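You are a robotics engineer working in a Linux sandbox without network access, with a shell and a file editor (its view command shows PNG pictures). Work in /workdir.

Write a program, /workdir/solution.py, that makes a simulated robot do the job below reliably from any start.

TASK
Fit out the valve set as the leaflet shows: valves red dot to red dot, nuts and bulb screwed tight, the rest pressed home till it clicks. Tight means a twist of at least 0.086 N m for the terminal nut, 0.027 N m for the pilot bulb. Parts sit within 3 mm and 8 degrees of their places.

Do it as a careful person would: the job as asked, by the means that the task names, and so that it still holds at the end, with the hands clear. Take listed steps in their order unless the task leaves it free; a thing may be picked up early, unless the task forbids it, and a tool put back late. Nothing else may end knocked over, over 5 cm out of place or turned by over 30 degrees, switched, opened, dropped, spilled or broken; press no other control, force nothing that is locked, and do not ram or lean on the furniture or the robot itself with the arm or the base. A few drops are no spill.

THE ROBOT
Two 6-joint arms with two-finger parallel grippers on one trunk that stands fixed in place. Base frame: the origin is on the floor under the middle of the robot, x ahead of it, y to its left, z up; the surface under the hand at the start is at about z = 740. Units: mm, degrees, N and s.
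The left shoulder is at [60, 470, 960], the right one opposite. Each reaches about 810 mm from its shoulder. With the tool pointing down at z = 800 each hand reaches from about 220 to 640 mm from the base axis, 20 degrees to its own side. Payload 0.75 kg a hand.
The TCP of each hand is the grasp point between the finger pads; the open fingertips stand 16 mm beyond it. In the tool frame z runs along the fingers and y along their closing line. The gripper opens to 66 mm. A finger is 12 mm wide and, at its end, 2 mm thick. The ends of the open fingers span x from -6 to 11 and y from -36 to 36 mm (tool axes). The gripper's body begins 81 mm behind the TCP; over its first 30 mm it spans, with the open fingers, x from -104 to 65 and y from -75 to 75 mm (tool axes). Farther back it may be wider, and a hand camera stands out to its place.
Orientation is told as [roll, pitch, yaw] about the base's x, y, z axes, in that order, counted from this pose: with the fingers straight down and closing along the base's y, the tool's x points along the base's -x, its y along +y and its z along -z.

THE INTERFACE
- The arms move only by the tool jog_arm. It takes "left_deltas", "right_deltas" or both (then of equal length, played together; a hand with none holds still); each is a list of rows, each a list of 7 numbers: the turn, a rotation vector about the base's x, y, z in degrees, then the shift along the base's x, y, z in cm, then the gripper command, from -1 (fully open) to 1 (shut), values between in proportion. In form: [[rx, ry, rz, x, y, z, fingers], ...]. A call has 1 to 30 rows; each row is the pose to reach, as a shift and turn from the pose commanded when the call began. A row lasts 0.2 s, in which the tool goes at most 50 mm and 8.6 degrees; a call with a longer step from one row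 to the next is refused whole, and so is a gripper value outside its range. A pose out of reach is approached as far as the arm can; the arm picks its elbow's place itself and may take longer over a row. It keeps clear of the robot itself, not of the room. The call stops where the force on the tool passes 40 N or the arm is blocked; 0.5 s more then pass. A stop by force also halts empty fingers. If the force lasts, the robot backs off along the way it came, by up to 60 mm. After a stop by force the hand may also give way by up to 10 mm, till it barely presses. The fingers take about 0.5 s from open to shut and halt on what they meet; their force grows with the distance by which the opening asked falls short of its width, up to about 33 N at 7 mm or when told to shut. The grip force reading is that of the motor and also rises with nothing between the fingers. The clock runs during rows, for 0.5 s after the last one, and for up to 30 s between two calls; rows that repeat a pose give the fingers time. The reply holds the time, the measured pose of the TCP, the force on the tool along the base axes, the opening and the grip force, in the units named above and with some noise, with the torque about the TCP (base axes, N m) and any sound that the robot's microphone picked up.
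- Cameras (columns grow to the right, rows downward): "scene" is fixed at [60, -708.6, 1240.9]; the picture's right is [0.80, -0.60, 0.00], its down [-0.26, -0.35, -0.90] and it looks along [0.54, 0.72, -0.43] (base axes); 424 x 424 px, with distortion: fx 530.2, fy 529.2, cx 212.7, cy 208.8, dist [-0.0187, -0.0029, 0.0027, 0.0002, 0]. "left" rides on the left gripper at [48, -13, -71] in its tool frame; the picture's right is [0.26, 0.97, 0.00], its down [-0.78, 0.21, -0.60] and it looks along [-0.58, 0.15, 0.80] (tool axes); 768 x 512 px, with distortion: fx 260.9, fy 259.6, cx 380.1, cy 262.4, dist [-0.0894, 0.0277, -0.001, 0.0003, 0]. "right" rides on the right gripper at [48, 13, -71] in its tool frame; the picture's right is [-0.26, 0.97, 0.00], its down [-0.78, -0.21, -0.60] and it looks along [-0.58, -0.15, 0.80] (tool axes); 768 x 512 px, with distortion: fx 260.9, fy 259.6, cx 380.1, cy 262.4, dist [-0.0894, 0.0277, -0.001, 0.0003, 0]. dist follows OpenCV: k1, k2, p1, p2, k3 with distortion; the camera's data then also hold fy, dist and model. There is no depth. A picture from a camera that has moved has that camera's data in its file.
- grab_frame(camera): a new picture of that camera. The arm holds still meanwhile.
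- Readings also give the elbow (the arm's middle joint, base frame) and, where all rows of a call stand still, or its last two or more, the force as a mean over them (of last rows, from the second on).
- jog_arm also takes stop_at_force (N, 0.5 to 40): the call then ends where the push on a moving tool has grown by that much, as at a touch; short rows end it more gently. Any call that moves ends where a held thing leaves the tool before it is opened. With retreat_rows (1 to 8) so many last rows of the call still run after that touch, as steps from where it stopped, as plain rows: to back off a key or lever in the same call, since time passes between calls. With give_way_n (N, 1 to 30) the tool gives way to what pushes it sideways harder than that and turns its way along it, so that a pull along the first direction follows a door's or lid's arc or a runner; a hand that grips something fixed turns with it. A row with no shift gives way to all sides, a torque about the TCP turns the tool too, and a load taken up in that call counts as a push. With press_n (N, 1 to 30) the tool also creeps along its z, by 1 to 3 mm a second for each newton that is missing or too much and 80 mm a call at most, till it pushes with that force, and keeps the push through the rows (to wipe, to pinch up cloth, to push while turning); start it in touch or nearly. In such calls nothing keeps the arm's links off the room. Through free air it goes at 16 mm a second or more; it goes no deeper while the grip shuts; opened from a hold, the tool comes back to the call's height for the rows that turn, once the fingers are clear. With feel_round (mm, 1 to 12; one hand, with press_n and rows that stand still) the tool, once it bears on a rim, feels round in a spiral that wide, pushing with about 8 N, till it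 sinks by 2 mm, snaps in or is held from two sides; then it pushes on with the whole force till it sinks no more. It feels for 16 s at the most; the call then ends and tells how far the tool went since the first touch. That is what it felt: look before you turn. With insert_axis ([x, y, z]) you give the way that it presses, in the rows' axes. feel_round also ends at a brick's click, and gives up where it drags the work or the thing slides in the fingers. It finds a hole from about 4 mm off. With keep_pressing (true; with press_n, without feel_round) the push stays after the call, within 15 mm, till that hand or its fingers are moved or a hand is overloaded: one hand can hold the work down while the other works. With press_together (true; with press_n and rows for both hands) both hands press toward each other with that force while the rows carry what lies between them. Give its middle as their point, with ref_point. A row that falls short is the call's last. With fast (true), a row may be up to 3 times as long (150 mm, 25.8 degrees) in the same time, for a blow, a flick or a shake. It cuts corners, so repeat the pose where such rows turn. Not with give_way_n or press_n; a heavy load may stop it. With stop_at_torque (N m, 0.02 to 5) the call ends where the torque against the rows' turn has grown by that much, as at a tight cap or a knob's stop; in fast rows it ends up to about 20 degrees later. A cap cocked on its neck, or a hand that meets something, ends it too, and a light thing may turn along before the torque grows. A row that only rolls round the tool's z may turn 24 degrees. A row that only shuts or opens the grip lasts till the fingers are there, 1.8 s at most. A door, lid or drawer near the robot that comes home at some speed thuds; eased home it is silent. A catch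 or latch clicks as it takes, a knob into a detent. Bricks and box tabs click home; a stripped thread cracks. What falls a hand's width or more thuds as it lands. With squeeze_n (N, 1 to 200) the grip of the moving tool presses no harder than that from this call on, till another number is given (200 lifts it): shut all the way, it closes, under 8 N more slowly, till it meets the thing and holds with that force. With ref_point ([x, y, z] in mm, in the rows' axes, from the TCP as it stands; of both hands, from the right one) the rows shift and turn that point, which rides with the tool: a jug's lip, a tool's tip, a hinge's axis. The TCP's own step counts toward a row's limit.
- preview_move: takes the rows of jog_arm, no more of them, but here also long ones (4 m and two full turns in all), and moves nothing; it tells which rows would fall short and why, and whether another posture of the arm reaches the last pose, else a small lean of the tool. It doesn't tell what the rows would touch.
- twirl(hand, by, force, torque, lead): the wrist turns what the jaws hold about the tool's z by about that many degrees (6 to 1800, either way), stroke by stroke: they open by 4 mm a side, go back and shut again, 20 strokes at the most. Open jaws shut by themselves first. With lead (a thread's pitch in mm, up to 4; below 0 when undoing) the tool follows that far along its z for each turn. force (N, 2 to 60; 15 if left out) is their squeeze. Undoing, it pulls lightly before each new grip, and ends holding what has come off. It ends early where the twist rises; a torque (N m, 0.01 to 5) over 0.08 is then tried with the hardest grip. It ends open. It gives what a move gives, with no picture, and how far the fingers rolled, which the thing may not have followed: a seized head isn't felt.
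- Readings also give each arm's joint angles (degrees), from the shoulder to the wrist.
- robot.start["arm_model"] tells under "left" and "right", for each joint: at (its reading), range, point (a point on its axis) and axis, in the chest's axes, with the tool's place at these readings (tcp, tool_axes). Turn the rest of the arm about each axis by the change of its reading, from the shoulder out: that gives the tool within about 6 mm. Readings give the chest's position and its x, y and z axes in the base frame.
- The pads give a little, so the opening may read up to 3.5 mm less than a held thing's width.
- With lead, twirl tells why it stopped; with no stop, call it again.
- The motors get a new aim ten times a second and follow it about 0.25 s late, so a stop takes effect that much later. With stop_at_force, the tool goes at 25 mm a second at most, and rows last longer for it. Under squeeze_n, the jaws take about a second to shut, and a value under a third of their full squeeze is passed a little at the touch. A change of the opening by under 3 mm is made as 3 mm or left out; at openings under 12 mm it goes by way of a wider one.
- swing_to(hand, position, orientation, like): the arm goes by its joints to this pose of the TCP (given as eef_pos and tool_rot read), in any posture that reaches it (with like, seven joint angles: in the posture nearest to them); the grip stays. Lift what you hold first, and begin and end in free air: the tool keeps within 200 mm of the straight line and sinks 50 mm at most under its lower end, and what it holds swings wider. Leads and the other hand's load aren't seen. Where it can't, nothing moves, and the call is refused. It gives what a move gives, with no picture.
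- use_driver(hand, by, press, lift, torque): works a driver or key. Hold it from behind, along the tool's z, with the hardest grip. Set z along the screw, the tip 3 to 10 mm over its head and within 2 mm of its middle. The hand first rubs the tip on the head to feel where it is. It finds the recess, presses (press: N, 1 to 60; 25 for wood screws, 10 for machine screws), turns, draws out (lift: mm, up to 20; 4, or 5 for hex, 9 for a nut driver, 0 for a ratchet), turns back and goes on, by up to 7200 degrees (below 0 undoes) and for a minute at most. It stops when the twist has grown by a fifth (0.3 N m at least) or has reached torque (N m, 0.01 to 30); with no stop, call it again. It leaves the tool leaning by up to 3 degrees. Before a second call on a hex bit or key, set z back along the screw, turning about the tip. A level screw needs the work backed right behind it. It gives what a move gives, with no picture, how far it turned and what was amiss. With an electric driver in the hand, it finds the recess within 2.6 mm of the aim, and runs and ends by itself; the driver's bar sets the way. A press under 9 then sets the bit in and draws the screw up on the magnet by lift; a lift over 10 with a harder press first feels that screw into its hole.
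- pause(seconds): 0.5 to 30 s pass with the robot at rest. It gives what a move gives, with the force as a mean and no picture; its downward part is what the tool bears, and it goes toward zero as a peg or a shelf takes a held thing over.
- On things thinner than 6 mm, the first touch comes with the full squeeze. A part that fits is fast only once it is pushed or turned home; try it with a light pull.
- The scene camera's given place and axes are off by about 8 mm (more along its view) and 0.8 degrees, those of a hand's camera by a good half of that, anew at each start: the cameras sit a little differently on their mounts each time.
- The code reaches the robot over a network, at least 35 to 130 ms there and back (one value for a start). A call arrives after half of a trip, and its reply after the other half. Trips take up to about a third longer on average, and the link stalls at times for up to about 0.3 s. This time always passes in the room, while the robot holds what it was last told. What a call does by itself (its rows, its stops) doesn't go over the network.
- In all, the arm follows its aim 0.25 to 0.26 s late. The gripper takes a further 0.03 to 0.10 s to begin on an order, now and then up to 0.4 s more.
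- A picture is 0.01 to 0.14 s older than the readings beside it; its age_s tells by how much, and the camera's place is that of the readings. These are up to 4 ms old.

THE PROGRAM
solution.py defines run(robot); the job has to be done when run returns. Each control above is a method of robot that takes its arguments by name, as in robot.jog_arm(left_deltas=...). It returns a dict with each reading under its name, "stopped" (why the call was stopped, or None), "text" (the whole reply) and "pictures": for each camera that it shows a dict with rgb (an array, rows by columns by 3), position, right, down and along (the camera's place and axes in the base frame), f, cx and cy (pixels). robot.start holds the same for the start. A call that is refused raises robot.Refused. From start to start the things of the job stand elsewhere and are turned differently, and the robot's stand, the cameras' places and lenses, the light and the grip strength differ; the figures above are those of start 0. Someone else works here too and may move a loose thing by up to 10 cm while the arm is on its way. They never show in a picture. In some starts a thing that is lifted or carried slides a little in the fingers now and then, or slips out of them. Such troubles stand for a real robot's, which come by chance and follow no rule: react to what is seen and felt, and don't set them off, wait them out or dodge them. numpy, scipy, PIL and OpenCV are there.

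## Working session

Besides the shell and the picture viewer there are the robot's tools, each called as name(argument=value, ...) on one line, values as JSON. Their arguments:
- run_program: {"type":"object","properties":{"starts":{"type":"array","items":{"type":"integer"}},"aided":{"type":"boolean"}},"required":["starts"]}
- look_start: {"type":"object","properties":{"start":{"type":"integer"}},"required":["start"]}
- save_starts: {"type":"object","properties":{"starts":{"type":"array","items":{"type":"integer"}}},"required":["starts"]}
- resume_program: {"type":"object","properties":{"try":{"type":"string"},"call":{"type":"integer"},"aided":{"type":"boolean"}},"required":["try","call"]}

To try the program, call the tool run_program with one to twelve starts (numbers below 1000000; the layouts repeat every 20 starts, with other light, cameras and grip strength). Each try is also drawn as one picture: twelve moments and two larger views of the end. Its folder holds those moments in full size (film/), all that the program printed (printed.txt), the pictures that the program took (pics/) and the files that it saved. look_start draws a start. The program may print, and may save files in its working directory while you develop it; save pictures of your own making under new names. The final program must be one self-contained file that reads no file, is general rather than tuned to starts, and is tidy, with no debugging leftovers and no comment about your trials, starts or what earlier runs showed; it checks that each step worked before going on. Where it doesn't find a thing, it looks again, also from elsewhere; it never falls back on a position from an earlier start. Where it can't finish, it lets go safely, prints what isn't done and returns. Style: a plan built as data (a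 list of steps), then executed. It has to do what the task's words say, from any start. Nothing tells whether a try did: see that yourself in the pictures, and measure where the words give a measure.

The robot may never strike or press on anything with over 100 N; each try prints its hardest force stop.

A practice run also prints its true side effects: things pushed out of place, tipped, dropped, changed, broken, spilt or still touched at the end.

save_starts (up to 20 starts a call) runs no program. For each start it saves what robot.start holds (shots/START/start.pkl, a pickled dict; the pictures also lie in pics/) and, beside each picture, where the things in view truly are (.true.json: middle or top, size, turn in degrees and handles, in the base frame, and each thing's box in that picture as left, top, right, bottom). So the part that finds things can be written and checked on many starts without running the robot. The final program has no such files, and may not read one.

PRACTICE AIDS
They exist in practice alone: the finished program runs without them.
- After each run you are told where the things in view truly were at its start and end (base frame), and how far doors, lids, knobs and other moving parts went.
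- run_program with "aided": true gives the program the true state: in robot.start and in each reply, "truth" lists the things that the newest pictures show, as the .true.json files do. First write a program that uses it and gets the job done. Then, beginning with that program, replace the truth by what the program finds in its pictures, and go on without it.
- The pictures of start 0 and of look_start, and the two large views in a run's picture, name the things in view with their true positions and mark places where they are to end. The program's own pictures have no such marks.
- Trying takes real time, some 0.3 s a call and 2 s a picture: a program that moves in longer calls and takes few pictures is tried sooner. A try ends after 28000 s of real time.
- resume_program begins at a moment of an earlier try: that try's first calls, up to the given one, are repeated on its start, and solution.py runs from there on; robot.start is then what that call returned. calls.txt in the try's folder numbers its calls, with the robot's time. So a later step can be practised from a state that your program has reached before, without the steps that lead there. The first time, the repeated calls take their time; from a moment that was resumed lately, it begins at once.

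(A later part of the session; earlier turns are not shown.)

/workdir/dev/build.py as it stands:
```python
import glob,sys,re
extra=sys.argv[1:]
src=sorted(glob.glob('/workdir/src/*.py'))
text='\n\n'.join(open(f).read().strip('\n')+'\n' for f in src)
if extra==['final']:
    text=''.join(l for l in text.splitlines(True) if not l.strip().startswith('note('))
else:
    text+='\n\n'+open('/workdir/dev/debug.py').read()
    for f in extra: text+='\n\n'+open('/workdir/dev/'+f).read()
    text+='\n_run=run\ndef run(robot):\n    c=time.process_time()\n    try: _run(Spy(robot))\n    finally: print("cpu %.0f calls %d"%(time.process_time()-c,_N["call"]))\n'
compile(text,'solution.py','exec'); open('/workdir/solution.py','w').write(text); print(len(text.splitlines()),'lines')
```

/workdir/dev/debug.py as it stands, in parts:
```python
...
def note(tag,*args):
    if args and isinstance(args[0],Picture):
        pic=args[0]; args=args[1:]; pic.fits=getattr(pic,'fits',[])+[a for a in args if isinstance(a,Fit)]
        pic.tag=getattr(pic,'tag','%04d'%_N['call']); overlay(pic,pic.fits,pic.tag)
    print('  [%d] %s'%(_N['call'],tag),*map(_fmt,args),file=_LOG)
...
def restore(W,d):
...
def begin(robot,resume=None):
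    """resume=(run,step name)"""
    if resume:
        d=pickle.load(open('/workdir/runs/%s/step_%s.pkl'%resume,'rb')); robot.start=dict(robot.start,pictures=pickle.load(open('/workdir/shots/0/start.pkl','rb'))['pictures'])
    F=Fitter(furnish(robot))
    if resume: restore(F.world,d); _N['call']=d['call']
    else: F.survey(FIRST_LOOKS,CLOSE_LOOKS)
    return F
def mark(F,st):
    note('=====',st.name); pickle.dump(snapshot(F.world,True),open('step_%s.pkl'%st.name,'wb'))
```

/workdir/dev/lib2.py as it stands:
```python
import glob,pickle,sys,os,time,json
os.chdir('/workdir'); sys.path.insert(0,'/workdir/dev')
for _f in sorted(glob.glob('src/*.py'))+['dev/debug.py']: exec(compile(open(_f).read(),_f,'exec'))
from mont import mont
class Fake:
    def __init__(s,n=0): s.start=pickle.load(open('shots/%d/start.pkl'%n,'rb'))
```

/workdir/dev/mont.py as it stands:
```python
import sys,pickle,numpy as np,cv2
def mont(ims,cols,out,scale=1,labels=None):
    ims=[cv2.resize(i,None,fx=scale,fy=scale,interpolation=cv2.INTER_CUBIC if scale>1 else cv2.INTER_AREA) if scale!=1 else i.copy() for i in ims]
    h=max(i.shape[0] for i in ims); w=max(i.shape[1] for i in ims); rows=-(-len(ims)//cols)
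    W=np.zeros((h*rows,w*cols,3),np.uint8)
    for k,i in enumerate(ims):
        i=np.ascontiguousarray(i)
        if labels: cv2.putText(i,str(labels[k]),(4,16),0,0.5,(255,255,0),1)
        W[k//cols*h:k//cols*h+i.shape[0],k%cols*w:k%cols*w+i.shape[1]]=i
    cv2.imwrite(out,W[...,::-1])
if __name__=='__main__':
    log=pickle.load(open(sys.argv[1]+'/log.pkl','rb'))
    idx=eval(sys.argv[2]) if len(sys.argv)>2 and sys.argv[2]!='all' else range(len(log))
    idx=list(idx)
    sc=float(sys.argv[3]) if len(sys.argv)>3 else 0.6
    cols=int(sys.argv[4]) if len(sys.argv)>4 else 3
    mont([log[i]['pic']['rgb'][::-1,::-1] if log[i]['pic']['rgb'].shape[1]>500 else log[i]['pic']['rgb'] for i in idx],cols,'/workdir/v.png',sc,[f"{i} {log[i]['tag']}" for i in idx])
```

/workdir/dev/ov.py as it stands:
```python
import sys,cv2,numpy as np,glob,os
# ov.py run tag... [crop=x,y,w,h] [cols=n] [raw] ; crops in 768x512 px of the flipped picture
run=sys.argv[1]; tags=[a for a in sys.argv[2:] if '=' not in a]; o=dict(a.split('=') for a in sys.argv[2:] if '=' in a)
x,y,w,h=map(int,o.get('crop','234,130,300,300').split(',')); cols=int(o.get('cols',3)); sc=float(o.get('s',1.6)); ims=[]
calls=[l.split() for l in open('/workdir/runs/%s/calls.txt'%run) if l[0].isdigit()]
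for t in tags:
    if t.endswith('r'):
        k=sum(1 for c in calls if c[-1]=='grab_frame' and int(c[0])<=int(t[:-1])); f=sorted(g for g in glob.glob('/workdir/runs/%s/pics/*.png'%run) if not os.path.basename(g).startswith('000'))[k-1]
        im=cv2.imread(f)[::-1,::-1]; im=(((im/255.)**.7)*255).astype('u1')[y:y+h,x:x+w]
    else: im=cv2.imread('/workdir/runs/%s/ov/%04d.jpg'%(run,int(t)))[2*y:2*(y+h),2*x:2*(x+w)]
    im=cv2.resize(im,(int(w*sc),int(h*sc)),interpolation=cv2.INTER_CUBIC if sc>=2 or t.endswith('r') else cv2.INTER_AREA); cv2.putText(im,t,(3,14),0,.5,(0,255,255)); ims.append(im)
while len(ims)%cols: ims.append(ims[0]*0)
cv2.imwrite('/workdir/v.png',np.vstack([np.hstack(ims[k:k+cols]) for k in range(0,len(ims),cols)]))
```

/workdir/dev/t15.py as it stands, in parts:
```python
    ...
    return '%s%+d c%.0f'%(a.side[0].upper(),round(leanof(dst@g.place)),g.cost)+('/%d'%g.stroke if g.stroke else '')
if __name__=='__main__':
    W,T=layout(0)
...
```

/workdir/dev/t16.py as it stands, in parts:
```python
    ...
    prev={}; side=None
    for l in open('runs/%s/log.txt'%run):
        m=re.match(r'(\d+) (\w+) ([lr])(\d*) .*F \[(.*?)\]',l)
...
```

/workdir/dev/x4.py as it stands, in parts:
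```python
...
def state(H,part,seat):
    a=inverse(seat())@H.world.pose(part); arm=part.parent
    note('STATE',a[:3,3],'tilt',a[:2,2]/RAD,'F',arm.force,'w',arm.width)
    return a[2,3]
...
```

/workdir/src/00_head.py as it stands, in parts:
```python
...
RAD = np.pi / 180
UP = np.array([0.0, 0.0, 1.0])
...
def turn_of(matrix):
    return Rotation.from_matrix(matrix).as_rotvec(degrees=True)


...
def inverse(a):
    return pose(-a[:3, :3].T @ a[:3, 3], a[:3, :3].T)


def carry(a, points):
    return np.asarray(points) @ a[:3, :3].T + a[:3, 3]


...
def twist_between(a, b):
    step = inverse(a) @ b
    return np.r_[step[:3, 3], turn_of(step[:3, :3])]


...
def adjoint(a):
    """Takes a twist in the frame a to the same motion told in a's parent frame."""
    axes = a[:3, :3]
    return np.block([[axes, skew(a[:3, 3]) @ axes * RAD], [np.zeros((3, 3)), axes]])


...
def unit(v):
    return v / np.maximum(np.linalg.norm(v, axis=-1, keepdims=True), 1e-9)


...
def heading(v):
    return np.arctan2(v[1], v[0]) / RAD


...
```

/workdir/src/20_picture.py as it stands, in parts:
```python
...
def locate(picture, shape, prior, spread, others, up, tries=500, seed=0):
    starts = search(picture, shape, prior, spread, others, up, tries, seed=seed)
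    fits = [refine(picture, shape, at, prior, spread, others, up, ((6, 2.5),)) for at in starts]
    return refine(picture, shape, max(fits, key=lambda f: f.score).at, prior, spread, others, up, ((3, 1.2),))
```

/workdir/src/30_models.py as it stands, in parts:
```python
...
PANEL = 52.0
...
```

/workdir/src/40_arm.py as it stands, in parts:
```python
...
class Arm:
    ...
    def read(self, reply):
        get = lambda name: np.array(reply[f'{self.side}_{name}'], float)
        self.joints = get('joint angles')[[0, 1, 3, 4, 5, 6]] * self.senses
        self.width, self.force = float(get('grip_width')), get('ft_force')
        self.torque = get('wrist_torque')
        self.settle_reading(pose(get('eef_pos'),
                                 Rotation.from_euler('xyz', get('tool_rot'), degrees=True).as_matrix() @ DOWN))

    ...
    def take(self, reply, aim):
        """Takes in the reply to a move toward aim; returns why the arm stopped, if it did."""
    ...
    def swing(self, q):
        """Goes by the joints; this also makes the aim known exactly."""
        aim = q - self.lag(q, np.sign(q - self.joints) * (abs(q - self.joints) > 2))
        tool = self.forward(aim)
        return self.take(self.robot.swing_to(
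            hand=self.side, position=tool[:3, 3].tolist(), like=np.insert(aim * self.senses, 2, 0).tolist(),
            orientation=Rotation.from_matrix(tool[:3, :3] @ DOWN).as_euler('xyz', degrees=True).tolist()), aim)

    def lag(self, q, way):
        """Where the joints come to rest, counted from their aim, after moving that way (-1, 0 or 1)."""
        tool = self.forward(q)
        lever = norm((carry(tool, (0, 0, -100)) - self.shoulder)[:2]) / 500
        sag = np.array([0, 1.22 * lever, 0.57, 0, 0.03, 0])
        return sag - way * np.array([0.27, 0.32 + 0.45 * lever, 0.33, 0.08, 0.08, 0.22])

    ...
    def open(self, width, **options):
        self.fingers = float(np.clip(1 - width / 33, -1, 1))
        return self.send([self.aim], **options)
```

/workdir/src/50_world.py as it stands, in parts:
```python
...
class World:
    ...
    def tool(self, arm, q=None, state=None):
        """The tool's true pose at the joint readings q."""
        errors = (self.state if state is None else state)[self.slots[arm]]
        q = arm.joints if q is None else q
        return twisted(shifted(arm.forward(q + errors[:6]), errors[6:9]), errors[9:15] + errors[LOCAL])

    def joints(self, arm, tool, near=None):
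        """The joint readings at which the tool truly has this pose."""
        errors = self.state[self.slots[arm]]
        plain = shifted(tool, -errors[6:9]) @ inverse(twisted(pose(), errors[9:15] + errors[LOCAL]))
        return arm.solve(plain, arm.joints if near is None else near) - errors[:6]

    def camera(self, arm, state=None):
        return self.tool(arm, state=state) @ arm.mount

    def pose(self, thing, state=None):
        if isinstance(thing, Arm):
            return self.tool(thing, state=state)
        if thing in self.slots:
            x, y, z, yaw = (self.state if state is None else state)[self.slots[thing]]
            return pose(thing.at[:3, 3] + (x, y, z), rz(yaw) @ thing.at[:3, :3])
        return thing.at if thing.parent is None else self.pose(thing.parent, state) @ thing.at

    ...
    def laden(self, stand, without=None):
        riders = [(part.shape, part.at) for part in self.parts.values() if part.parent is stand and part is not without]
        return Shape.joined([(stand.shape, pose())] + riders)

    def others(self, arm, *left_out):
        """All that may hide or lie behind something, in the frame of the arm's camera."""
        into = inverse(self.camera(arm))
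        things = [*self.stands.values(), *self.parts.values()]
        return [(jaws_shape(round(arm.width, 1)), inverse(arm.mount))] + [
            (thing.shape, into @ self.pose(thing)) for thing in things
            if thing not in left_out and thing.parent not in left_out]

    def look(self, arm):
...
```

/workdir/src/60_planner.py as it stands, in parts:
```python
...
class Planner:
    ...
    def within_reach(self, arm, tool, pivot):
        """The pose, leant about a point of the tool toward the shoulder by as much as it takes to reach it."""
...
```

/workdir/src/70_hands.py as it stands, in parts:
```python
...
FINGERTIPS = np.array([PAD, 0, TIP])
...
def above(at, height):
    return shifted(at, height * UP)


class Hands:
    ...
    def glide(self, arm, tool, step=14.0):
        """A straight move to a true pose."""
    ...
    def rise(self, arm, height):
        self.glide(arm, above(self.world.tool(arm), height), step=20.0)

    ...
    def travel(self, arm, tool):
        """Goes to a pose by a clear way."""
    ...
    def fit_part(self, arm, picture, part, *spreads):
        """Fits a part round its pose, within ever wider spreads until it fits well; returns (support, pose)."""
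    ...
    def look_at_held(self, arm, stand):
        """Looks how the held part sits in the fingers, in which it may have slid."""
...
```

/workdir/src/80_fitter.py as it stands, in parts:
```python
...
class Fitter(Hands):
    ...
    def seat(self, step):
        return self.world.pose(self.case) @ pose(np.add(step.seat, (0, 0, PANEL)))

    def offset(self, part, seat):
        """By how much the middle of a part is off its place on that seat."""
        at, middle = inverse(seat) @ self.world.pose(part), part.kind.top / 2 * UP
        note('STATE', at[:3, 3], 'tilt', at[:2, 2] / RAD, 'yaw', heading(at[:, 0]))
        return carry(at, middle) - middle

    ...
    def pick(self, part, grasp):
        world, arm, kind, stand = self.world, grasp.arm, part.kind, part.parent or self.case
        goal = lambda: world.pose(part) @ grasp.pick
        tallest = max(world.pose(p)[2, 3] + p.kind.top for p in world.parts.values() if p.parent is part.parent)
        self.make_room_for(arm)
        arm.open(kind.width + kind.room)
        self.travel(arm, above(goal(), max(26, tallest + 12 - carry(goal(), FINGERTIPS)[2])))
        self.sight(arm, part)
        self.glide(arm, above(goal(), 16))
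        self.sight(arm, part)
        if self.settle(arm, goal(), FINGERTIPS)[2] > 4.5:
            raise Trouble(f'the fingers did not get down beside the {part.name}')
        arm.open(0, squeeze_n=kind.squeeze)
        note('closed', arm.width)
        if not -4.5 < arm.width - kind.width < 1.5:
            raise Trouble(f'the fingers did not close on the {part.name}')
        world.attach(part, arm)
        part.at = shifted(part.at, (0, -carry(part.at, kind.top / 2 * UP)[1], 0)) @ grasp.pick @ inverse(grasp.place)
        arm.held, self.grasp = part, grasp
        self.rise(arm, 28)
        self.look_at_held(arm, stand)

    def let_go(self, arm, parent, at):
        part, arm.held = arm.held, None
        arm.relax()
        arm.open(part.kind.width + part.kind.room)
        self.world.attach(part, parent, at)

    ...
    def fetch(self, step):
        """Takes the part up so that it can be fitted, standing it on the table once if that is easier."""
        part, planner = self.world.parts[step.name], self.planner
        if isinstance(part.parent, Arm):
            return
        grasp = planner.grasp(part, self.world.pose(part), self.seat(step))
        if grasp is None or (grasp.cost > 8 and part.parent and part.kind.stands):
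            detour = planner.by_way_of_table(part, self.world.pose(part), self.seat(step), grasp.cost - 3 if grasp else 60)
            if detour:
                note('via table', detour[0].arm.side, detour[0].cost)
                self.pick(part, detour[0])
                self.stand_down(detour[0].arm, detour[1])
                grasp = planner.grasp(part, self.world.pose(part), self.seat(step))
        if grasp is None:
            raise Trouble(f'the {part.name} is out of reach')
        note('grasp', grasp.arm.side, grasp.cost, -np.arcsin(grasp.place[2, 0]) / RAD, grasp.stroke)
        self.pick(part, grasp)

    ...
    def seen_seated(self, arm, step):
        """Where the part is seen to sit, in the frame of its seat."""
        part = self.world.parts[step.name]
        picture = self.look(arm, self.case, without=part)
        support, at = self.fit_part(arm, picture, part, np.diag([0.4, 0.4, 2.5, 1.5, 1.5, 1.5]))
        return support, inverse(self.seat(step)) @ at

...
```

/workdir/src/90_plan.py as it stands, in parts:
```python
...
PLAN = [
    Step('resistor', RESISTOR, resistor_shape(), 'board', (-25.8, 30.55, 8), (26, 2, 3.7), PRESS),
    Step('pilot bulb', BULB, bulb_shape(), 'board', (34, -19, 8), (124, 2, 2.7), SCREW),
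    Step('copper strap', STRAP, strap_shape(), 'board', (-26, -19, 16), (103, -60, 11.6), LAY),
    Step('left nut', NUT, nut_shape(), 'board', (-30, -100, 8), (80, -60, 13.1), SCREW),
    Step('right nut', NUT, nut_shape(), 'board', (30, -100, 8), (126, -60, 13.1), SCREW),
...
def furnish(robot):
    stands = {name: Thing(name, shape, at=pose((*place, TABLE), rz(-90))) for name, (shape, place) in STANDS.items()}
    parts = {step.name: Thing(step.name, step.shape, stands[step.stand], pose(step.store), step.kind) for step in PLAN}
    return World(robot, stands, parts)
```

```bash
cd /workdir; cat > dev/t20.py <<'E'
from lib2 import *
import re
def snaps(run):
    out=[]
    with open('runs/%s/snaps.pkl'%run,'rb') as f:
        while True:
            try: out.append(pickle.load(f))
            except EOFError: return out
if __name__=='__main__':
  W=furnish(Fake()); F=Fitter(W); rows=[]
  for run in sys.argv[1:]:
    S=snaps(run); log=open('runs/%s/log.txt'%run).read()
    for st in PLAN:
        h=[s for s in S if s['part']==st.name and s['why']=='look_at_held']
        if not h or '===== '+st.name not in log: continue
        seg=log.split('===== '+st.name)[1].split('=====')[0]
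        if 'via table' in seg: continue
        states=[(int(m[0]),np.array(m[1].split(),float)) for m in re.findall(r'\[(\d+)\] STATE \[([^\]]*)\]',re.split(r'\] push|HEIGHT',seg)[0])]
        if not states: continue
        miss=[np.array(m.split(),float)[2] for m in re.findall(r'missed \[([^\]]*)\]',seg)]
        part=W.parts[st.name]; restore(W,h[0]); arm=W.arms[h[0]['side']]; prior=part.at.copy()
        first=inverse(W.tool(arm))@h[0]['result'][1]
        restore(W,h[-1]); last=inverse(W.tool(arm))@h[-1]['result'][1]
        mid=st.kind.top/2*UP; ray=unit(carry(prior,mid)-arm.mount[:3,3]); perp=unit(np.cross(ray,[0,1,0]))
        d0=carry(first,mid)-carry(prior,mid); d=carry(last,mid)-carry(prior,mid)
        R=(inverse(F.seat(st))@W.tool(arm))[:3,:3]; r=R@ray; hor=unit(r*[1,1,0]); side=np.cross(UP,hor)
        e=states[-1][1]; e2=e-r*(d@ray)
        rows.append((PLAN.index(st),'%-13s %s first ray %5.1f perp %5.1f y %5.1f | last ray %5.1f perp %5.1f rot %5.1f| dip %2.0f in: h %5.1f s %5.1f z %5.1f | alt h %5.1f z %5.1f | miss %d %s'%(st.name,run[-2:],d0@ray,d0@perp,d0[1],d@ray,d@perp,turn_of(last[:3,:3]@prior[:3,:3].T)[1],np.degrees(np.arcsin(-r[2])),e@hor,e@side,e[2],e2@hor,e2[2],len(miss),'%.1f'%(np.median(miss)-st.kind.entry) if miss else '')))
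  for r in sorted(rows): print(r[1])
E
cd dev && python t20.py 014_start34 014_start22 014_start23 014_start28 014_start37
```

```text
resistor      22 first ray   0.3 perp  -1.1 y  -0.0 | last ray   0.3 perp  -0.7 rot  -0.3| dip 60 in: h   0.1 s  -0.3 z   6.2 | alt h  -0.1 z   6.5 | miss 0 
resistor      23 first ray   1.0 perp  -0.3 y  -0.1 | last ray   1.2 perp   0.0 rot   0.1| dip 34 in: h   0.8 s  -0.8 z   5.8 | alt h  -0.1 z   6.5 | miss 0 
resistor      28 first ray   0.1 perp  -0.5 y  -0.0 | last ray   0.1 perp  -0.2 rot  -0.3| dip 18 in: h   0.1 s   1.2 z   5.9 | alt h   0.1 z   5.9 | miss 0 
resistor      34 first ray   1.0 perp   0.2 y  -0.1 | last ray   0.3 perp   0.4 rot  -0.2| dip 30 in: h   0.5 s   0.5 z   5.8 | alt h   0.2 z   6.0 | miss 0 
resistor      37 first ray   1.3 perp   1.1 y  -0.3 | last ray   2.1 perp   1.1 rot   0.8| dip 14 in: h   1.6 s   0.1 z   4.7 | alt h  -0.5 z   5.2 | miss 0 
pilot bulb    22 first ray   2.1 perp   0.8 y  -0.1 | last ray   2.6 perp   0.9 rot  -1.5| dip 67 in: h   1.8 s   1.0 z   1.0 | alt h   0.8 z   3.4 | miss 0 
pilot bulb    23 first ray   9.0 perp  -5.9 y  -0.3 | last ray   4.8 perp  -1.9 rot  13.7| dip 49 in: h   0.3 s  -0.7 z   2.3 | alt h  -2.9 z   6.0 | miss 0 
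pilot bulb    28 first ray   2.6 perp   0.5 y  -0.2 | last ray   3.2 perp   0.6 rot  -3.4| dip 50 in: h   0.1 s  -1.3 z   6.3 | alt h  -2.0 z   8.8 | miss 0 
pilot bulb    34 first ray   1.6 perp   1.0 y   0.0 | last ray   2.5 perp   0.9 rot   0.0| dip 61 in: h   2.2 s   0.3 z   1.4 | alt h   1.0 z   3.5 | miss 0 
pilot bulb    37 first ray   1.8 perp  -0.1 y  -0.3 | last ray   2.9 perp   0.1 rot   8.1| dip 23 in: h  -0.9 s  -0.5 z   7.3 | alt h  -3.5 z   8.4 | miss 21 -2.6
copper strap  22 first ray   1.6 perp   1.2 y  -0.2 | last ray   2.9 perp   1.6 rot  -2.8| dip 58 in: h   2.1 s   0.5 z  -0.2 | alt h   0.6 z   2.2 | miss 5 -0.9
copper strap  23 first ray   2.2 perp  -0.9 y  -0.3 | last ray   2.7 perp  -1.0 rot  -2.3| dip 60 in: h   0.9 s   0.1 z  -0.0 | alt h  -0.4 z   2.3 | miss 1 -3.4
copper strap  28 first ray   1.0 perp   0.1 y  -0.2 | last ray   0.5 perp   0.3 rot  -2.5| dip 54 in: h   0.3 s  -0.9 z   0.3 | alt h   0.1 z   0.7 | miss 4 -1.4
copper strap  34 first ray   1.8 perp   0.4 y  -0.2 | last ray   1.1 perp   0.7 rot  -1.0| dip 56 in: h   1.6 s   0.2 z  -0.1 | alt h   1.0 z   0.8 | miss 0 
left nut      22 first ray   0.5 perp   0.1 y  -0.2 | last ray   0.5 perp   0.3 rot  -0.9| dip 62 in: h   2.2 s   0.7 z   4.0 | alt h   2.0 z   4.5 | miss 5 -1.6
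left nut      23 first ray   0.7 perp  -0.4 y  -0.2 | last ray   0.3 perp  -0.3 rot  -1.8| dip 63 in: h  -0.3 s   0.5 z   4.4 | alt h  -0.4 z   4.6 | miss 0 
left nut      28 first ray   1.2 perp   0.4 y  -0.1 | last ray   1.6 perp   0.4 rot  -0.7| dip 51 in: h   0.8 s  -1.9 z   4.0 | alt h  -0.2 z   5.2 | miss 1 -1.4
left nut      34 first ray   1.1 perp   0.3 y  -0.2 | last ray   1.1 perp   0.3 rot  -1.9| dip 61 in: h   1.7 s   0.2 z   4.2 | alt h   1.2 z   5.1 | miss 0 
right nut     22 first ray   0.9 perp   1.4 y  -0.1 | last ray  -0.3 perp   2.0 rot -11.7| dip 70 in: h  -1.0 s  -1.4 z   8.6 | alt h  -0.9 z   8.4 | miss 21 -1.2
right nut     23 first ray   0.8 perp  -0.0 y  -0.1 | last ray   1.7 perp  -0.5 rot  -1.4| dip 64 in: h  -0.0 s   0.5 z   4.4 | alt h  -0.8 z   5.9 | miss 8 -2.0
right nut     28 first ray   0.9 perp   0.2 y  -0.1 | last ray   1.6 perp   0.2 rot  -1.9| dip 59 in: h   0.8 s  -1.7 z   4.3 | alt h  -0.0 z   5.6 | miss 0 
right nut     34 first ray   0.6 perp   0.4 y  -0.1 | last ray   0.9 perp   0.5 rot  -3.4| dip 61 in: h   1.6 s   0.4 z   4.2 | alt h   1.2 z   5.0 | miss 5 -1.5
left knob     23 first ray   0.3 perp   0.1 y  -0.2 | last ray   0.3 perp   0.1 rot  -0.9| dip 51 in: h  -0.2 s   0.3 z   1.1 | alt h  -0.4 z   1.3 | miss 0 
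left knob     28 first ray   0.6 perp  -0.1 y  -0.4 | last ray   0.5 perp  -0.2 rot  -0.5| dip 42 in: h   0.7 s  -0.7 z   0.9 | alt h   0.3 z   1.2 | miss 0 
left knob     34 first ray  -0.3 perp  -0.1 y  -0.1 | last ray   0.1 perp  -0.2 rot  -1.1| dip 46 in: h   1.3 s   0.5 z   0.6 | alt h   1.2 z   0.7 | miss 0 
right knob    23 first ray  -0.5 perp   0.0 y  -0.1 | last ray  -0.4 perp  -0.1 rot  -0.3| dip 57 in: h  -0.3 s   0.6 z   1.3 | alt h  -0.2 z   1.0 | miss 0 
right knob    28 first ray   0.7 perp   0.4 y  -0.2 | last ray   1.3 perp   0.6 rot  -1.0| dip 49 in: h   1.3 s  -0.8 z   1.1 | alt h   0.5 z   2.1 | miss 0 
right knob    34 first ray  -0.1 perp  -0.1 y  -0.1 | last ray   0.3 perp   0.1 rot  -0.7| dip 55 in: h   0.7 s   0.5 z   1.4 | alt h   0.5 z   1.6 | miss 0 
left wheel    23 first ray   0.1 perp  -0.0 y  -0.1 | last ray   0.1 perp  -0.1 rot  -0.1| dip 27 in: h   0.2 s   0.2 z   0.9 | alt h   0.2 z   0.9 | miss 0 
left wheel    34 first ray  -0.6 perp   1.2 y  -0.1 | last ray  -0.7 perp   1.0 rot   0.0| dip 24 in: h   0.7 s   0.2 z   9.4 | alt h   1.3 z   9.1 | miss 0 
right wheel   23 first ray   0.6 perp   0.5 y   0.0 | last ray   0.4 perp   0.5 rot  -0.9| dip 39 in: h  -0.0 s   0.5 z   1.3 | alt h  -0.3 z   1.6 | miss 0 
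right wheel   34 first ray  -0.4 perp   0.1 y  -0.0 | last ray  -0.6 perp   0.1 rot  -0.5| dip 36 in: h   1.0 s   0.4 z   1.6 | alt h   1.5 z   1.3 | miss 0 
condenser     23 first ray   0.5 perp   0.3 y   0.0 | last ray   0.5 perp   0.3 rot  -1.9| dip 53 in: h   1.3 s   0.6 z   0.2 | alt h   1.1 z   0.6 | miss 0 
condenser     34 first ray   1.9 perp   1.0 y   0.1 | last ray   2.0 perp   1.1 rot  -2.5| dip 51 in: h   1.8 s   0.5 z   7.3 | alt h   0.6 z   8.9 | miss 0 
green coil    23 first ray   0.2 perp  -0.4 y  -0.1 | last ray  -1.9 perp  -0.1 rot  -0.5| dip 54 in: h   0.1 s  -0.1 z   3.0 | alt h   1.2 z   1.5 | miss 0 
green coil    34 first ray   1.7 perp  -0.8 y   0.9 | last ray   2.1 perp  -1.0 rot  -0.5| dip 58 in: h   0.3 s  -0.4 z  -0.0 | alt h  -0.8 z   1.8 | miss 0 
yellow coil   23 first ray  -4.0 perp   0.8 y  -0.3 | last ray  -3.4 perp   1.7 rot  -5.9| dip 46 in: h   1.6 s   1.2 z   8.5 | alt h   4.0 z   6.0 | miss 0 
yellow coil   34 first ray   0.6 perp   1.0 y   0.1 | last ray   0.3 perp   1.0 rot  -0.9| dip 50 in: h  -0.5 s  -0.1 z   2.7 | alt h  -0.7 z   2.9 | miss 0 
red coil      34 first ray  -0.6 perp   0.5 y   0.0 | last ray  -0.6 perp   0.9 rot  -2.4| dip 65 in: h   0.4 s   0.3 z   1.7 | alt h   0.6 z   1.2 | miss 0 
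third valve   34 first ray  -0.3 perp   0.7 y  -0.1 | last ray   0.0 perp   0.6 rot  -0.3| dip 29 in: h   1.0 s   0.6 z   8.7 | alt h   1.0 z   8.7 | miss 1 0.9
second valve  34 first ray  -0.2 perp   0.7 y   0.5 | last ray  -0.1 perp   0.8 rot   0.1| dip 46 in: h   0.7 s   0.8 z   8.4 | alt h   0.8 z   8.4 | miss 0 
first valve   34 first ray  -0.6 perp   0.2 y   0.4 | last ray  -0.9 perp   0.2 rot  -0.5| dip 52 in: h   1.4 s   0.4 z   8.4 | alt h   1.9 z   7.8 | miss 0 
```

```bash
cd /workdir; grep -n "=====" runs/014_start28/log.txt; sed -n '/===== right wheel/,$p' runs/014_start28/log.txt | cut -c1-220; cd dev; python - <<'E'
from t20 import *
W=furnish(Fake())
last=None
for s in snaps('014_start28'):
    restore(W,s); c=W.pose(W.stands['case']); b=W.pose(W.stands['board']); v=np.r_[c[:2,3],heading(c[:,0]),b[:2,3],heading(b[:,0])]
    if last is None or abs(v-last).max()>0.8: print(s['call'],s['part'],s['why'],v); last=v
E
```

```text
21:  [16] ===== resistor
101:  [57] ===== pilot bulb
280:  [183] ===== copper strap
364:  [218] ===== left nut
790:  [508] ===== right nut
1060:  [685] ===== left knob
1123:  [713] ===== right knob
1191:  [743] ===== left wheel
1301:  [796] ===== right wheel
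  [796] ===== right wheel
  [796] grasp right 3.46 36.00 0
797 swing l t1341.5 [330.0, 333.2, 990.7] F [3.2, -2.5, 0.7] T [-0.04, -0.02, -0.03] w 43.0 0.0   
798 jog_a r1 t1342.4 [328.1, -329.3, 991.1] F [1.5, 0.6, -0.3] T [-0.01, -0.02, 0.05] w 43.0 0.1   
799 swing r t1344.8 [600.8, -290.5, 819.8] F [-6.5, -0.7, 2.1] T [-0.02, 0.1, 0.01] w 43.0 0.1   
  [800] track board sup 0.41 n 350 [ 0.34  1.08  0.54  0.39 -0.26  0.1 ]
  [800] track board sup 0.41 n 349 [ 0.38  1.1   0.56  0.38 -0.26  0.12]
  [800] part right wheel sup 0.61 n 218 score 27.56 [-0.46  0.16 -0.32  0.07  0.23 -0.  ]
801 jog_a r5 t1346.8 [601.3, -289.2, 788.4] F [-1.1, 0.6, 0.9] T [-0.03, 0.07, 0.01] w 43.0 0.0   
  [801] glide err [-0.49 -0.35 -0.4 ] rot [-0.15  0.01  0.37] q [   6.89   53.15   64.94   40.39   62.25 -101.98] e [ 0.24  0.6   0.12 -0.3   0.34  0.06]
  [802] track board sup 0.33 n 293 [-0.08 -0.98  0.14  0.04 -0.03  0.08]
  [802] track board sup 0.33 n 298 [-0.75 -1.58 -0.42  0.58 -0.08 -0.51]
803 jog_a r4 t1348.5 [598.2, -290.2, 821.9] F [1.1, 1.1, -3.1] T [0.03, -0.11, -0.01] w 43.0 0.0   
  [803] glide err [-1.85 -0.66 -1.48] rot [-0.13  0.19  0.47] q [  6.83  49.48  65.12  39.01  65.58 -99.64] e [ 0.18  2.19  1.09 -0.08  0.2  -0.58]
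804 swing r t1351.0 [400.9, -250.9, 1001.1] F [4.8, 3.3, 1.0] T [0.03, -0.03, 0.05] w 43.0 0.1   
  [805] find board sup 0.60 n 381 [0.6]
20 resistor sight [ 544.19    1.    -93.7   512.56 -252.17  -92.6 ]
31 resistor look_at_held [ 543.95    0.7   -93.73  511.64 -252.54  -92.59]
301 left nut seen_seated [ 542.92    0.8   -94.1   511.15 -252.94  -92.66]
364 left nut seen_seated [ 541.98    0.23  -94.34  511.18 -252.95  -92.65]
409 left nut seen_seated [ 541.09   -0.23  -94.51  511.23 -252.94  -92.65]
445 left nut seen_seated [ 540.26   -0.82  -94.71  511.23 -252.96  -92.65]
519 right nut look_at_held [ 539.25   -1.31  -94.97  511.17 -253.04  -92.73]
575 right nut seen_seated [ 538.3    -1.91  -95.33  511.28 -252.98  -92.73]
620 right nut seen_seated [ 537.42   -2.45  -95.66  511.32 -252.96  -92.72]
656 right nut seen_seated [ 536.59   -3.03  -95.92  511.35 -252.96  -92.73]
699 left knob look_at_held [ 535.4    -3.79  -96.24  511.11 -252.97  -92.74]
767 left wheel sight [ 534.42   -3.48  -96.44  510.83 -252.53  -92.75]
777 left wheel look_at_held [ 534.81   -4.37  -96.57  511.06 -253.05  -92.83]
```

```bash
cd /workdir; python dev/ov.py 014_start28 800 802 crop=0,0,768,512 s=1 cols=2
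```

```text
(no output)
```

View /workdir/v.png

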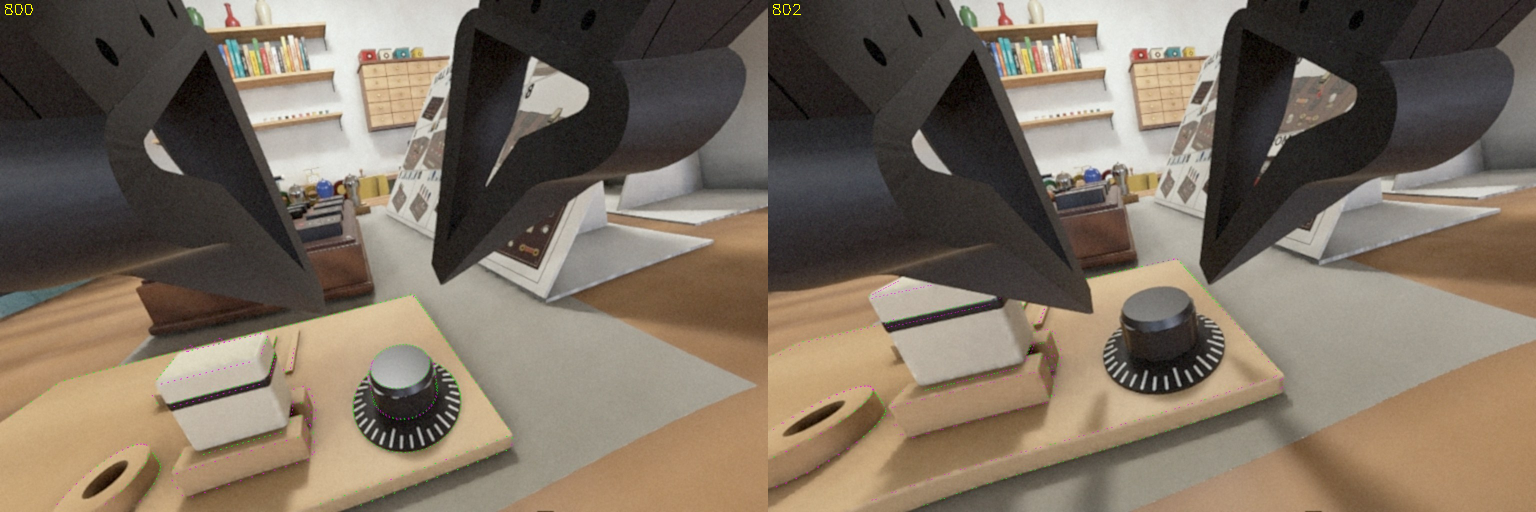

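```bash
cd /workdir; cat > dev/x7.py <<'E'
def truth(robot,*names):
    for t in getattr(robot,'truth',[]):
        if any(n in t['name'] for n in names): note('TRUTH',t['name'],t['centre'],t['size'],t['yaw'],t['tilt'],t['foot_top_z'])
def contact_look(F,robot,arm,part,st,tag):
    W=F.world; a=F.offset(part,F.seat(st)); keep=part.at.copy(); st0,va=W.state.copy(),W.variance.copy()
    pic=W.look(arm); b=F.offset(part,F.seat(st))
    cam=W.camera(arm); at=inverse(cam)@W.pose(F.case)
    fit=locate(pic,W.laden(F.case),at,np.diag([2,2,2,.6,.6,.6]),W.others(arm,F.case),cam[2,:3])
    note('casefit',pic,'case',fit)
    seat=cam@fit.at@pose(np.add(st.seat,(0,0,PANEL))); c=(inverse(seat)@W.pose(part))[:3,3]
    into=adjoint(inverse(part.at)@pose(FINGERTIPS-2*UP))
    s,p=F.fit_part(arm,pic,part,into@np.diag([.8,.4,.8,1,3,1])); d=inverse(seat)@p
    note('CONTACT',tag,'read',a,'pic',b,'casefit',c,'partfit',d[:3,3],d[:2,2]/RAD,'F',arm.force)
    truth(robot,part.name.split()[-1],'case')
def run(robot):
    F=begin(robot); W=F.world
    for st in PLAN[1:5]:
        mark(F,st); F.fetch(st); part=W.parts[st.name]; arm,kind=part.parent,part.kind
        truth(robot,part.name.split()[-1])
        goal=lambda h,probe=(0,0): F.seat(st)@pose((*probe,h))@inverse(part.at)
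        near=lambda *w: F.planner.within_reach(arm,goal(*w),part.at[:3,3])
        F.travel(arm,goal(kind.entry+28)); F.look_at_held(arm,F.case)
        r=(inverse(F.seat(st))@W.pose(part))[:3,3]-(inverse(F.seat(st))@W.camera(arm))[:3,3]; note('RAY',unit(r),'shoulder',unit(carry(inverse(F.seat(st)),arm.shoulder)))
        for probe in ((2.5,0),(0,-2.5),(0,0)):
            F.glide(arm,near(kind.entry+7)); F.look_at_held(arm,F.case); truth(robot,part.name.split()[-1],'case')
            F.glide(arm,near(kind.entry+2.5,probe)); F.offset(part,F.seat(st))
            for aimed in (*np.arange(kind.entry-3,1,-3.5),-1):
                F.glide(arm,near(aimed,probe)); off=F.offset(part,F.seat(st))
                if off[2]>aimed+2.4: break
            contact_look(F,robot,arm,part,st,'peck %s'%(probe,))
            if off[2]>kind.caught:
                rep=robot.jog_arm(**{arm.side+'_deltas':[[0,0,0,0,0,0,arm.fingers]]*2},press_n=6,feel_round=4,insert_axis=[0,0,-1])
                old=arm.aim; arm.take(rep,arm.aim); note('FELT','joints-oldaim',arm.joints-old); arm.aim=arm.joints-arm.lag(arm.joints,0)
                contact_look(F,robot,arm,part,st,'felt')
                if probe==(0,0): break
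                F.glide(arm,above(W.tool(arm),20)); arm.swing(W.joints(arm,near(kind.entry+22)))
        F.let_go(arm,F.case,F.seat(st)); F.rise(arm,30); arm.swing(arm.joints)
        note('SEATED',*(lambda s,at:(s,twist_between(pose(),at)))(*F.seen_seated(arm,st))); truth(robot,part.name.split()[-1])
E
python dev/build.py x7.py
```

```text
1732 lines
```

run_program(starts=[22,28,37], aided=true)

```text
start 22: the program ran to its end; ended at 291 s after 194 calls; force stops 0; side effects: none; picture: runs/015_start22/film.png
truly, at the start (base frame, mm): valve set case middle [502.0, -97.0, 777.0], turned -95.0 degrees; copper strap middle [537.0, -327.0, 760.0], turned -86.0 degrees; silvered valve middle [467.0, 165.0, 791.0], turned -106.0 degrees; silvered valve middle [590.0, 129.0, 791.0], turned -106.0 degrees; silvered valve middle [406.0, 183.0, 791.0], turned -106.0 degrees; blue valve middle [529.0, 147.0, 791.0], turned -106.0 degrees; red coil middle [586.0, 191.0, 787.0], turned -106.0 degrees; green coil middle [442.0, 233.0, 787.0], turned -106.0 degrees; yellow coil middle [514.0, 212.0, 787.0], turned -106.0 degrees; plug-in condenser middle [591.0, -381.0, 773.0], turned -86.0 degrees; resistor cartridge middle [586.0, -324.0, 754.0], turned -86.0 degrees; tuning wheel middle [650.0, -315.0, 758.0], turned -86.0 degrees; tuning wheel middle [655.0, -374.0, 758.0], turned -86.0 degrees; small knob middle [497.0, -327.0, 756.0], turned -86.0 degrees; small knob middle [501.0, -386.0, 756.0], turned -86.0 degrees; terminal nut middle [456.0, -330.0, 753.0], turned -86.0 degrees
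truly, at the end (base frame, mm): valve set case middle [499.0, -98.0, 777.0], turned -96.0 degrees; copper strap middle [429.0, -195.0, 809.0], turned -96.0 degrees; silvered valve middle [467.0, 165.0, 791.0], turned -106.0 degrees; silvered valve middle [590.0, 129.0, 791.0], turned -106.0 degrees; silvered valve middle [406.0, 183.0, 791.0], turned -106.0 degrees; blue valve middle [529.0, 147.0, 791.0], turned -106.0 degrees; red coil middle [586.0, 191.0, 787.0], turned -106.0 degrees; green coil middle [442.0, 233.0, 787.0], turned -106.0 degrees; yellow coil middle [514.0, 212.0, 787.0], turned -106.0 degrees; plug-in condenser middle [589.0, -381.0, 773.0], turned -86.0 degrees; resistor cartridge middle [584.0, -323.0, 754.0], turned -86.0 degrees; tuning wheel middle [648.0, -315.0, 758.0], turned -86.0 degrees; tuning wheel middle [652.0, -375.0, 758.0], turned -86.0 degrees; small knob middle [494.0, -326.0, 756.0], turned -86.0 degrees; small knob middle [499.0, -386.0, 756.0], turned -86.0 degrees; terminal nut middle [432.0, -171.0, 816.0], turned 14.0 degrees
cpu 21 calls 194

start 28: the program ran to its end; ended at 309 s after 196 calls; force stops 0; side effects: none; picture: runs/015_start28/film.png
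truly, at the start (base frame, mm): valve set case middle [543.0, 4.0, 777.0], turned -94.0 degrees; copper strap middle [494.0, -222.0, 760.0], turned -92.0 degrees; silvered valve middle [536.0, 265.0, 791.0], turned -91.0 degrees; silvered valve middle [664.0, 264.0, 791.0], turned -91.0 degrees; silvered valve middle [472.0, 266.0, 791.0], turned -91.0 degrees; blue valve middle [600.0, 265.0, 791.0], turned -91.0 degrees; red coil middle [643.0, 322.0, 787.0], turned -91.0 degrees; green coil middle [493.0, 324.0, 787.0], turned -91.0 degrees; yellow coil middle [568.0, 323.0, 787.0], turned -91.0 degrees; plug-in condenser middle [541.0, -282.0, 773.0], turned -92.0 degrees; resistor cartridge middle [543.0, -224.0, 754.0], turned -92.0 degrees; tuning wheel middle [608.0, -223.0, 758.0], turned -92.0 degrees; tuning wheel middle [605.0, -283.0, 758.0], turned -92.0 degrees; small knob middle [454.0, -217.0, 756.0], turned -92.0 degrees; small knob middle [451.0, -277.0, 756.0], turned -92.0 degrees; terminal nut middle [413.0, -215.0, 753.0], turned -92.0 degrees
truly, at the end (base frame, mm): valve set case middle [533.0, -3.0, 777.0], turned -96.0 degrees; copper strap middle [463.0, -100.0, 809.0], turned -95.0 degrees; silvered valve middle [536.0, 265.0, 791.0], turned -91.0 degrees; silvered valve middle [664.0, 264.0, 791.0], turned -91.0 degrees; silvered valve middle [472.0, 266.0, 791.0], turned -91.0 degrees; blue valve middle [600.0, 265.0, 791.0], turned -91.0 degrees; red coil middle [643.0, 322.0, 787.0], turned -91.0 degrees; green coil middle [493.0, 324.0, 787.0], turned -91.0 degrees; yellow coil middle [568.0, 323.0, 787.0], turned -91.0 degrees; plug-in condenser middle [541.0, -283.0, 773.0], turned -92.0 degrees; resistor cartridge middle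 [543.0, -225.0, 754.0], turned -92.0 degrees; tuning wheel middle [607.0, -224.0, 758.0], turned -92.0 degrees; tuning wheel middle [605.0, -284.0, 758.0], turned -92.0 degrees; small knob middle [453.0, -217.0, 756.0], turned -92.0 degrees; small knob middle [451.0, -277.0, 756.0], turned -92.0 degrees; terminal nut middle [466.0, -77.0, 816.0], turned -10.0 degrees
cpu 19 calls 196

start 37: the program crashed; ended at 314 s after 186 calls; force stops 0; side effects: none; picture: runs/015_start37/film.png
truly, at the start (base frame, mm): valve set case middle [575.0, 1.0, 777.0], turned -83.0 degrees; copper strap middle [557.0, -251.0, 760.0], turned -80.0 degrees; silvered valve middle [476.0, 285.0, 791.0], turned -116.0 degrees; silvered valve middle [592.0, 230.0, 791.0], turned -116.0 degrees; silvered valve middle [419.0, 313.0, 791.0], turned -116.0 degrees; blue valve middle [534.0, 257.0, 791.0], turned -116.0 degrees; red coil middle [598.0, 291.0, 787.0], turned -116.0 degrees; green coil middle [463.0, 356.0, 787.0], turned -116.0 degrees; yellow coil middle [530.0, 323.0, 787.0], turned -116.0 degrees; plug-in condenser middle [616.0, -299.0, 773.0], turned -80.0 degrees; resistor cartridge middle [606.0, -242.0, 754.0], turned -80.0 degrees; tuning wheel middle [668.0, -227.0, 758.0], turned -80.0 degrees; tuning wheel middle [679.0, -286.0, 758.0], turned -80.0 degrees; small knob middle [517.0, -255.0, 756.0], turned -80.0 degrees; small knob middle [528.0, -314.0, 756.0], turned -80.0 degrees; terminal nut middle [476.0, -262.0, 753.0], turned -80.0 degrees
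truly, at the end (base frame, mm): valve set case middle [563.0, -4.0, 777.0], turned -88.0 degrees; copper strap middle [508.0, -109.0, 809.0], turned -88.0 degrees; silvered valve middle [476.0, 285.0, 791.0], turned -116.0 degrees; silvered valve middle [592.0, 230.0, 791.0], turned -116.0 degrees; silvered valve middle [419.0, 313.0, 791.0], turned -116.0 degrees; blue valve middle [534.0, 257.0, 791.0], turned -116.0 degrees; red coil middle [598.0, 291.0, 787.0], turned -116.0 degrees; green coil middle [463.0, 356.0, 787.0], turned -116.0 degrees; yellow coil middle [530.0, 323.0, 787.0], turned -116.0 degrees; plug-in condenser middle [616.0, -300.0, 773.0], turned -80.0 degrees; resistor cartridge middle [605.0, -243.0, 754.0], turned -80.0 degrees; tuning wheel middle [679.0, -286.0, 758.0], turned -80.0 degrees; small knob middle [516.0, -255.0, 756.0], turned -80.0 degrees; small knob middle [527.0, -314.0, 756.0], turned -80.0 degrees; terminal nut middle [506.0, -86.0, 816.0], turned 19.0 degrees; terminal nut middle [508.0, -132.0, 816.0], turned 26.0 degrees
cpu 22 calls 186
Traceback (most recent call last):
  File "solution.py", line 1731, in run
    try: _run(Spy(robot))
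         ~~~~^^^^^^^^^^^^
  File "solution.py", line 1724, in run
    F.glide(arm,above(W.tool(arm),20)); arm.swing(W.joints(arm,near(kind.entry+22)))
    ~~~~~~~^^^^^^^^^^^^^^^^^^^^^^^^^^^
  File "solution.py", line 1249, in glide
    stopped = arm.trace(path[1:])
  File "solution.py", line 810, in trace
    return self.send(self.spaced(aims) + aims[-1:] * 2, **options)
           ~~~~~~~~~^^^^^^^^^^^^^^^^^^^^^^^^^^^^^^^^^^^^^^^^^^^^^^
  File "solution.py", line 781, in send
    stopped = self.take(self.robot.jog_arm(**{self.side + '_deltas': rows}, **options), aim)
  File "solution.py", line 770, in take
    raise Trouble(f'the {self.held.name} has left the fingers')
<run_path>.Trouble: the right nut has left the fingers
```

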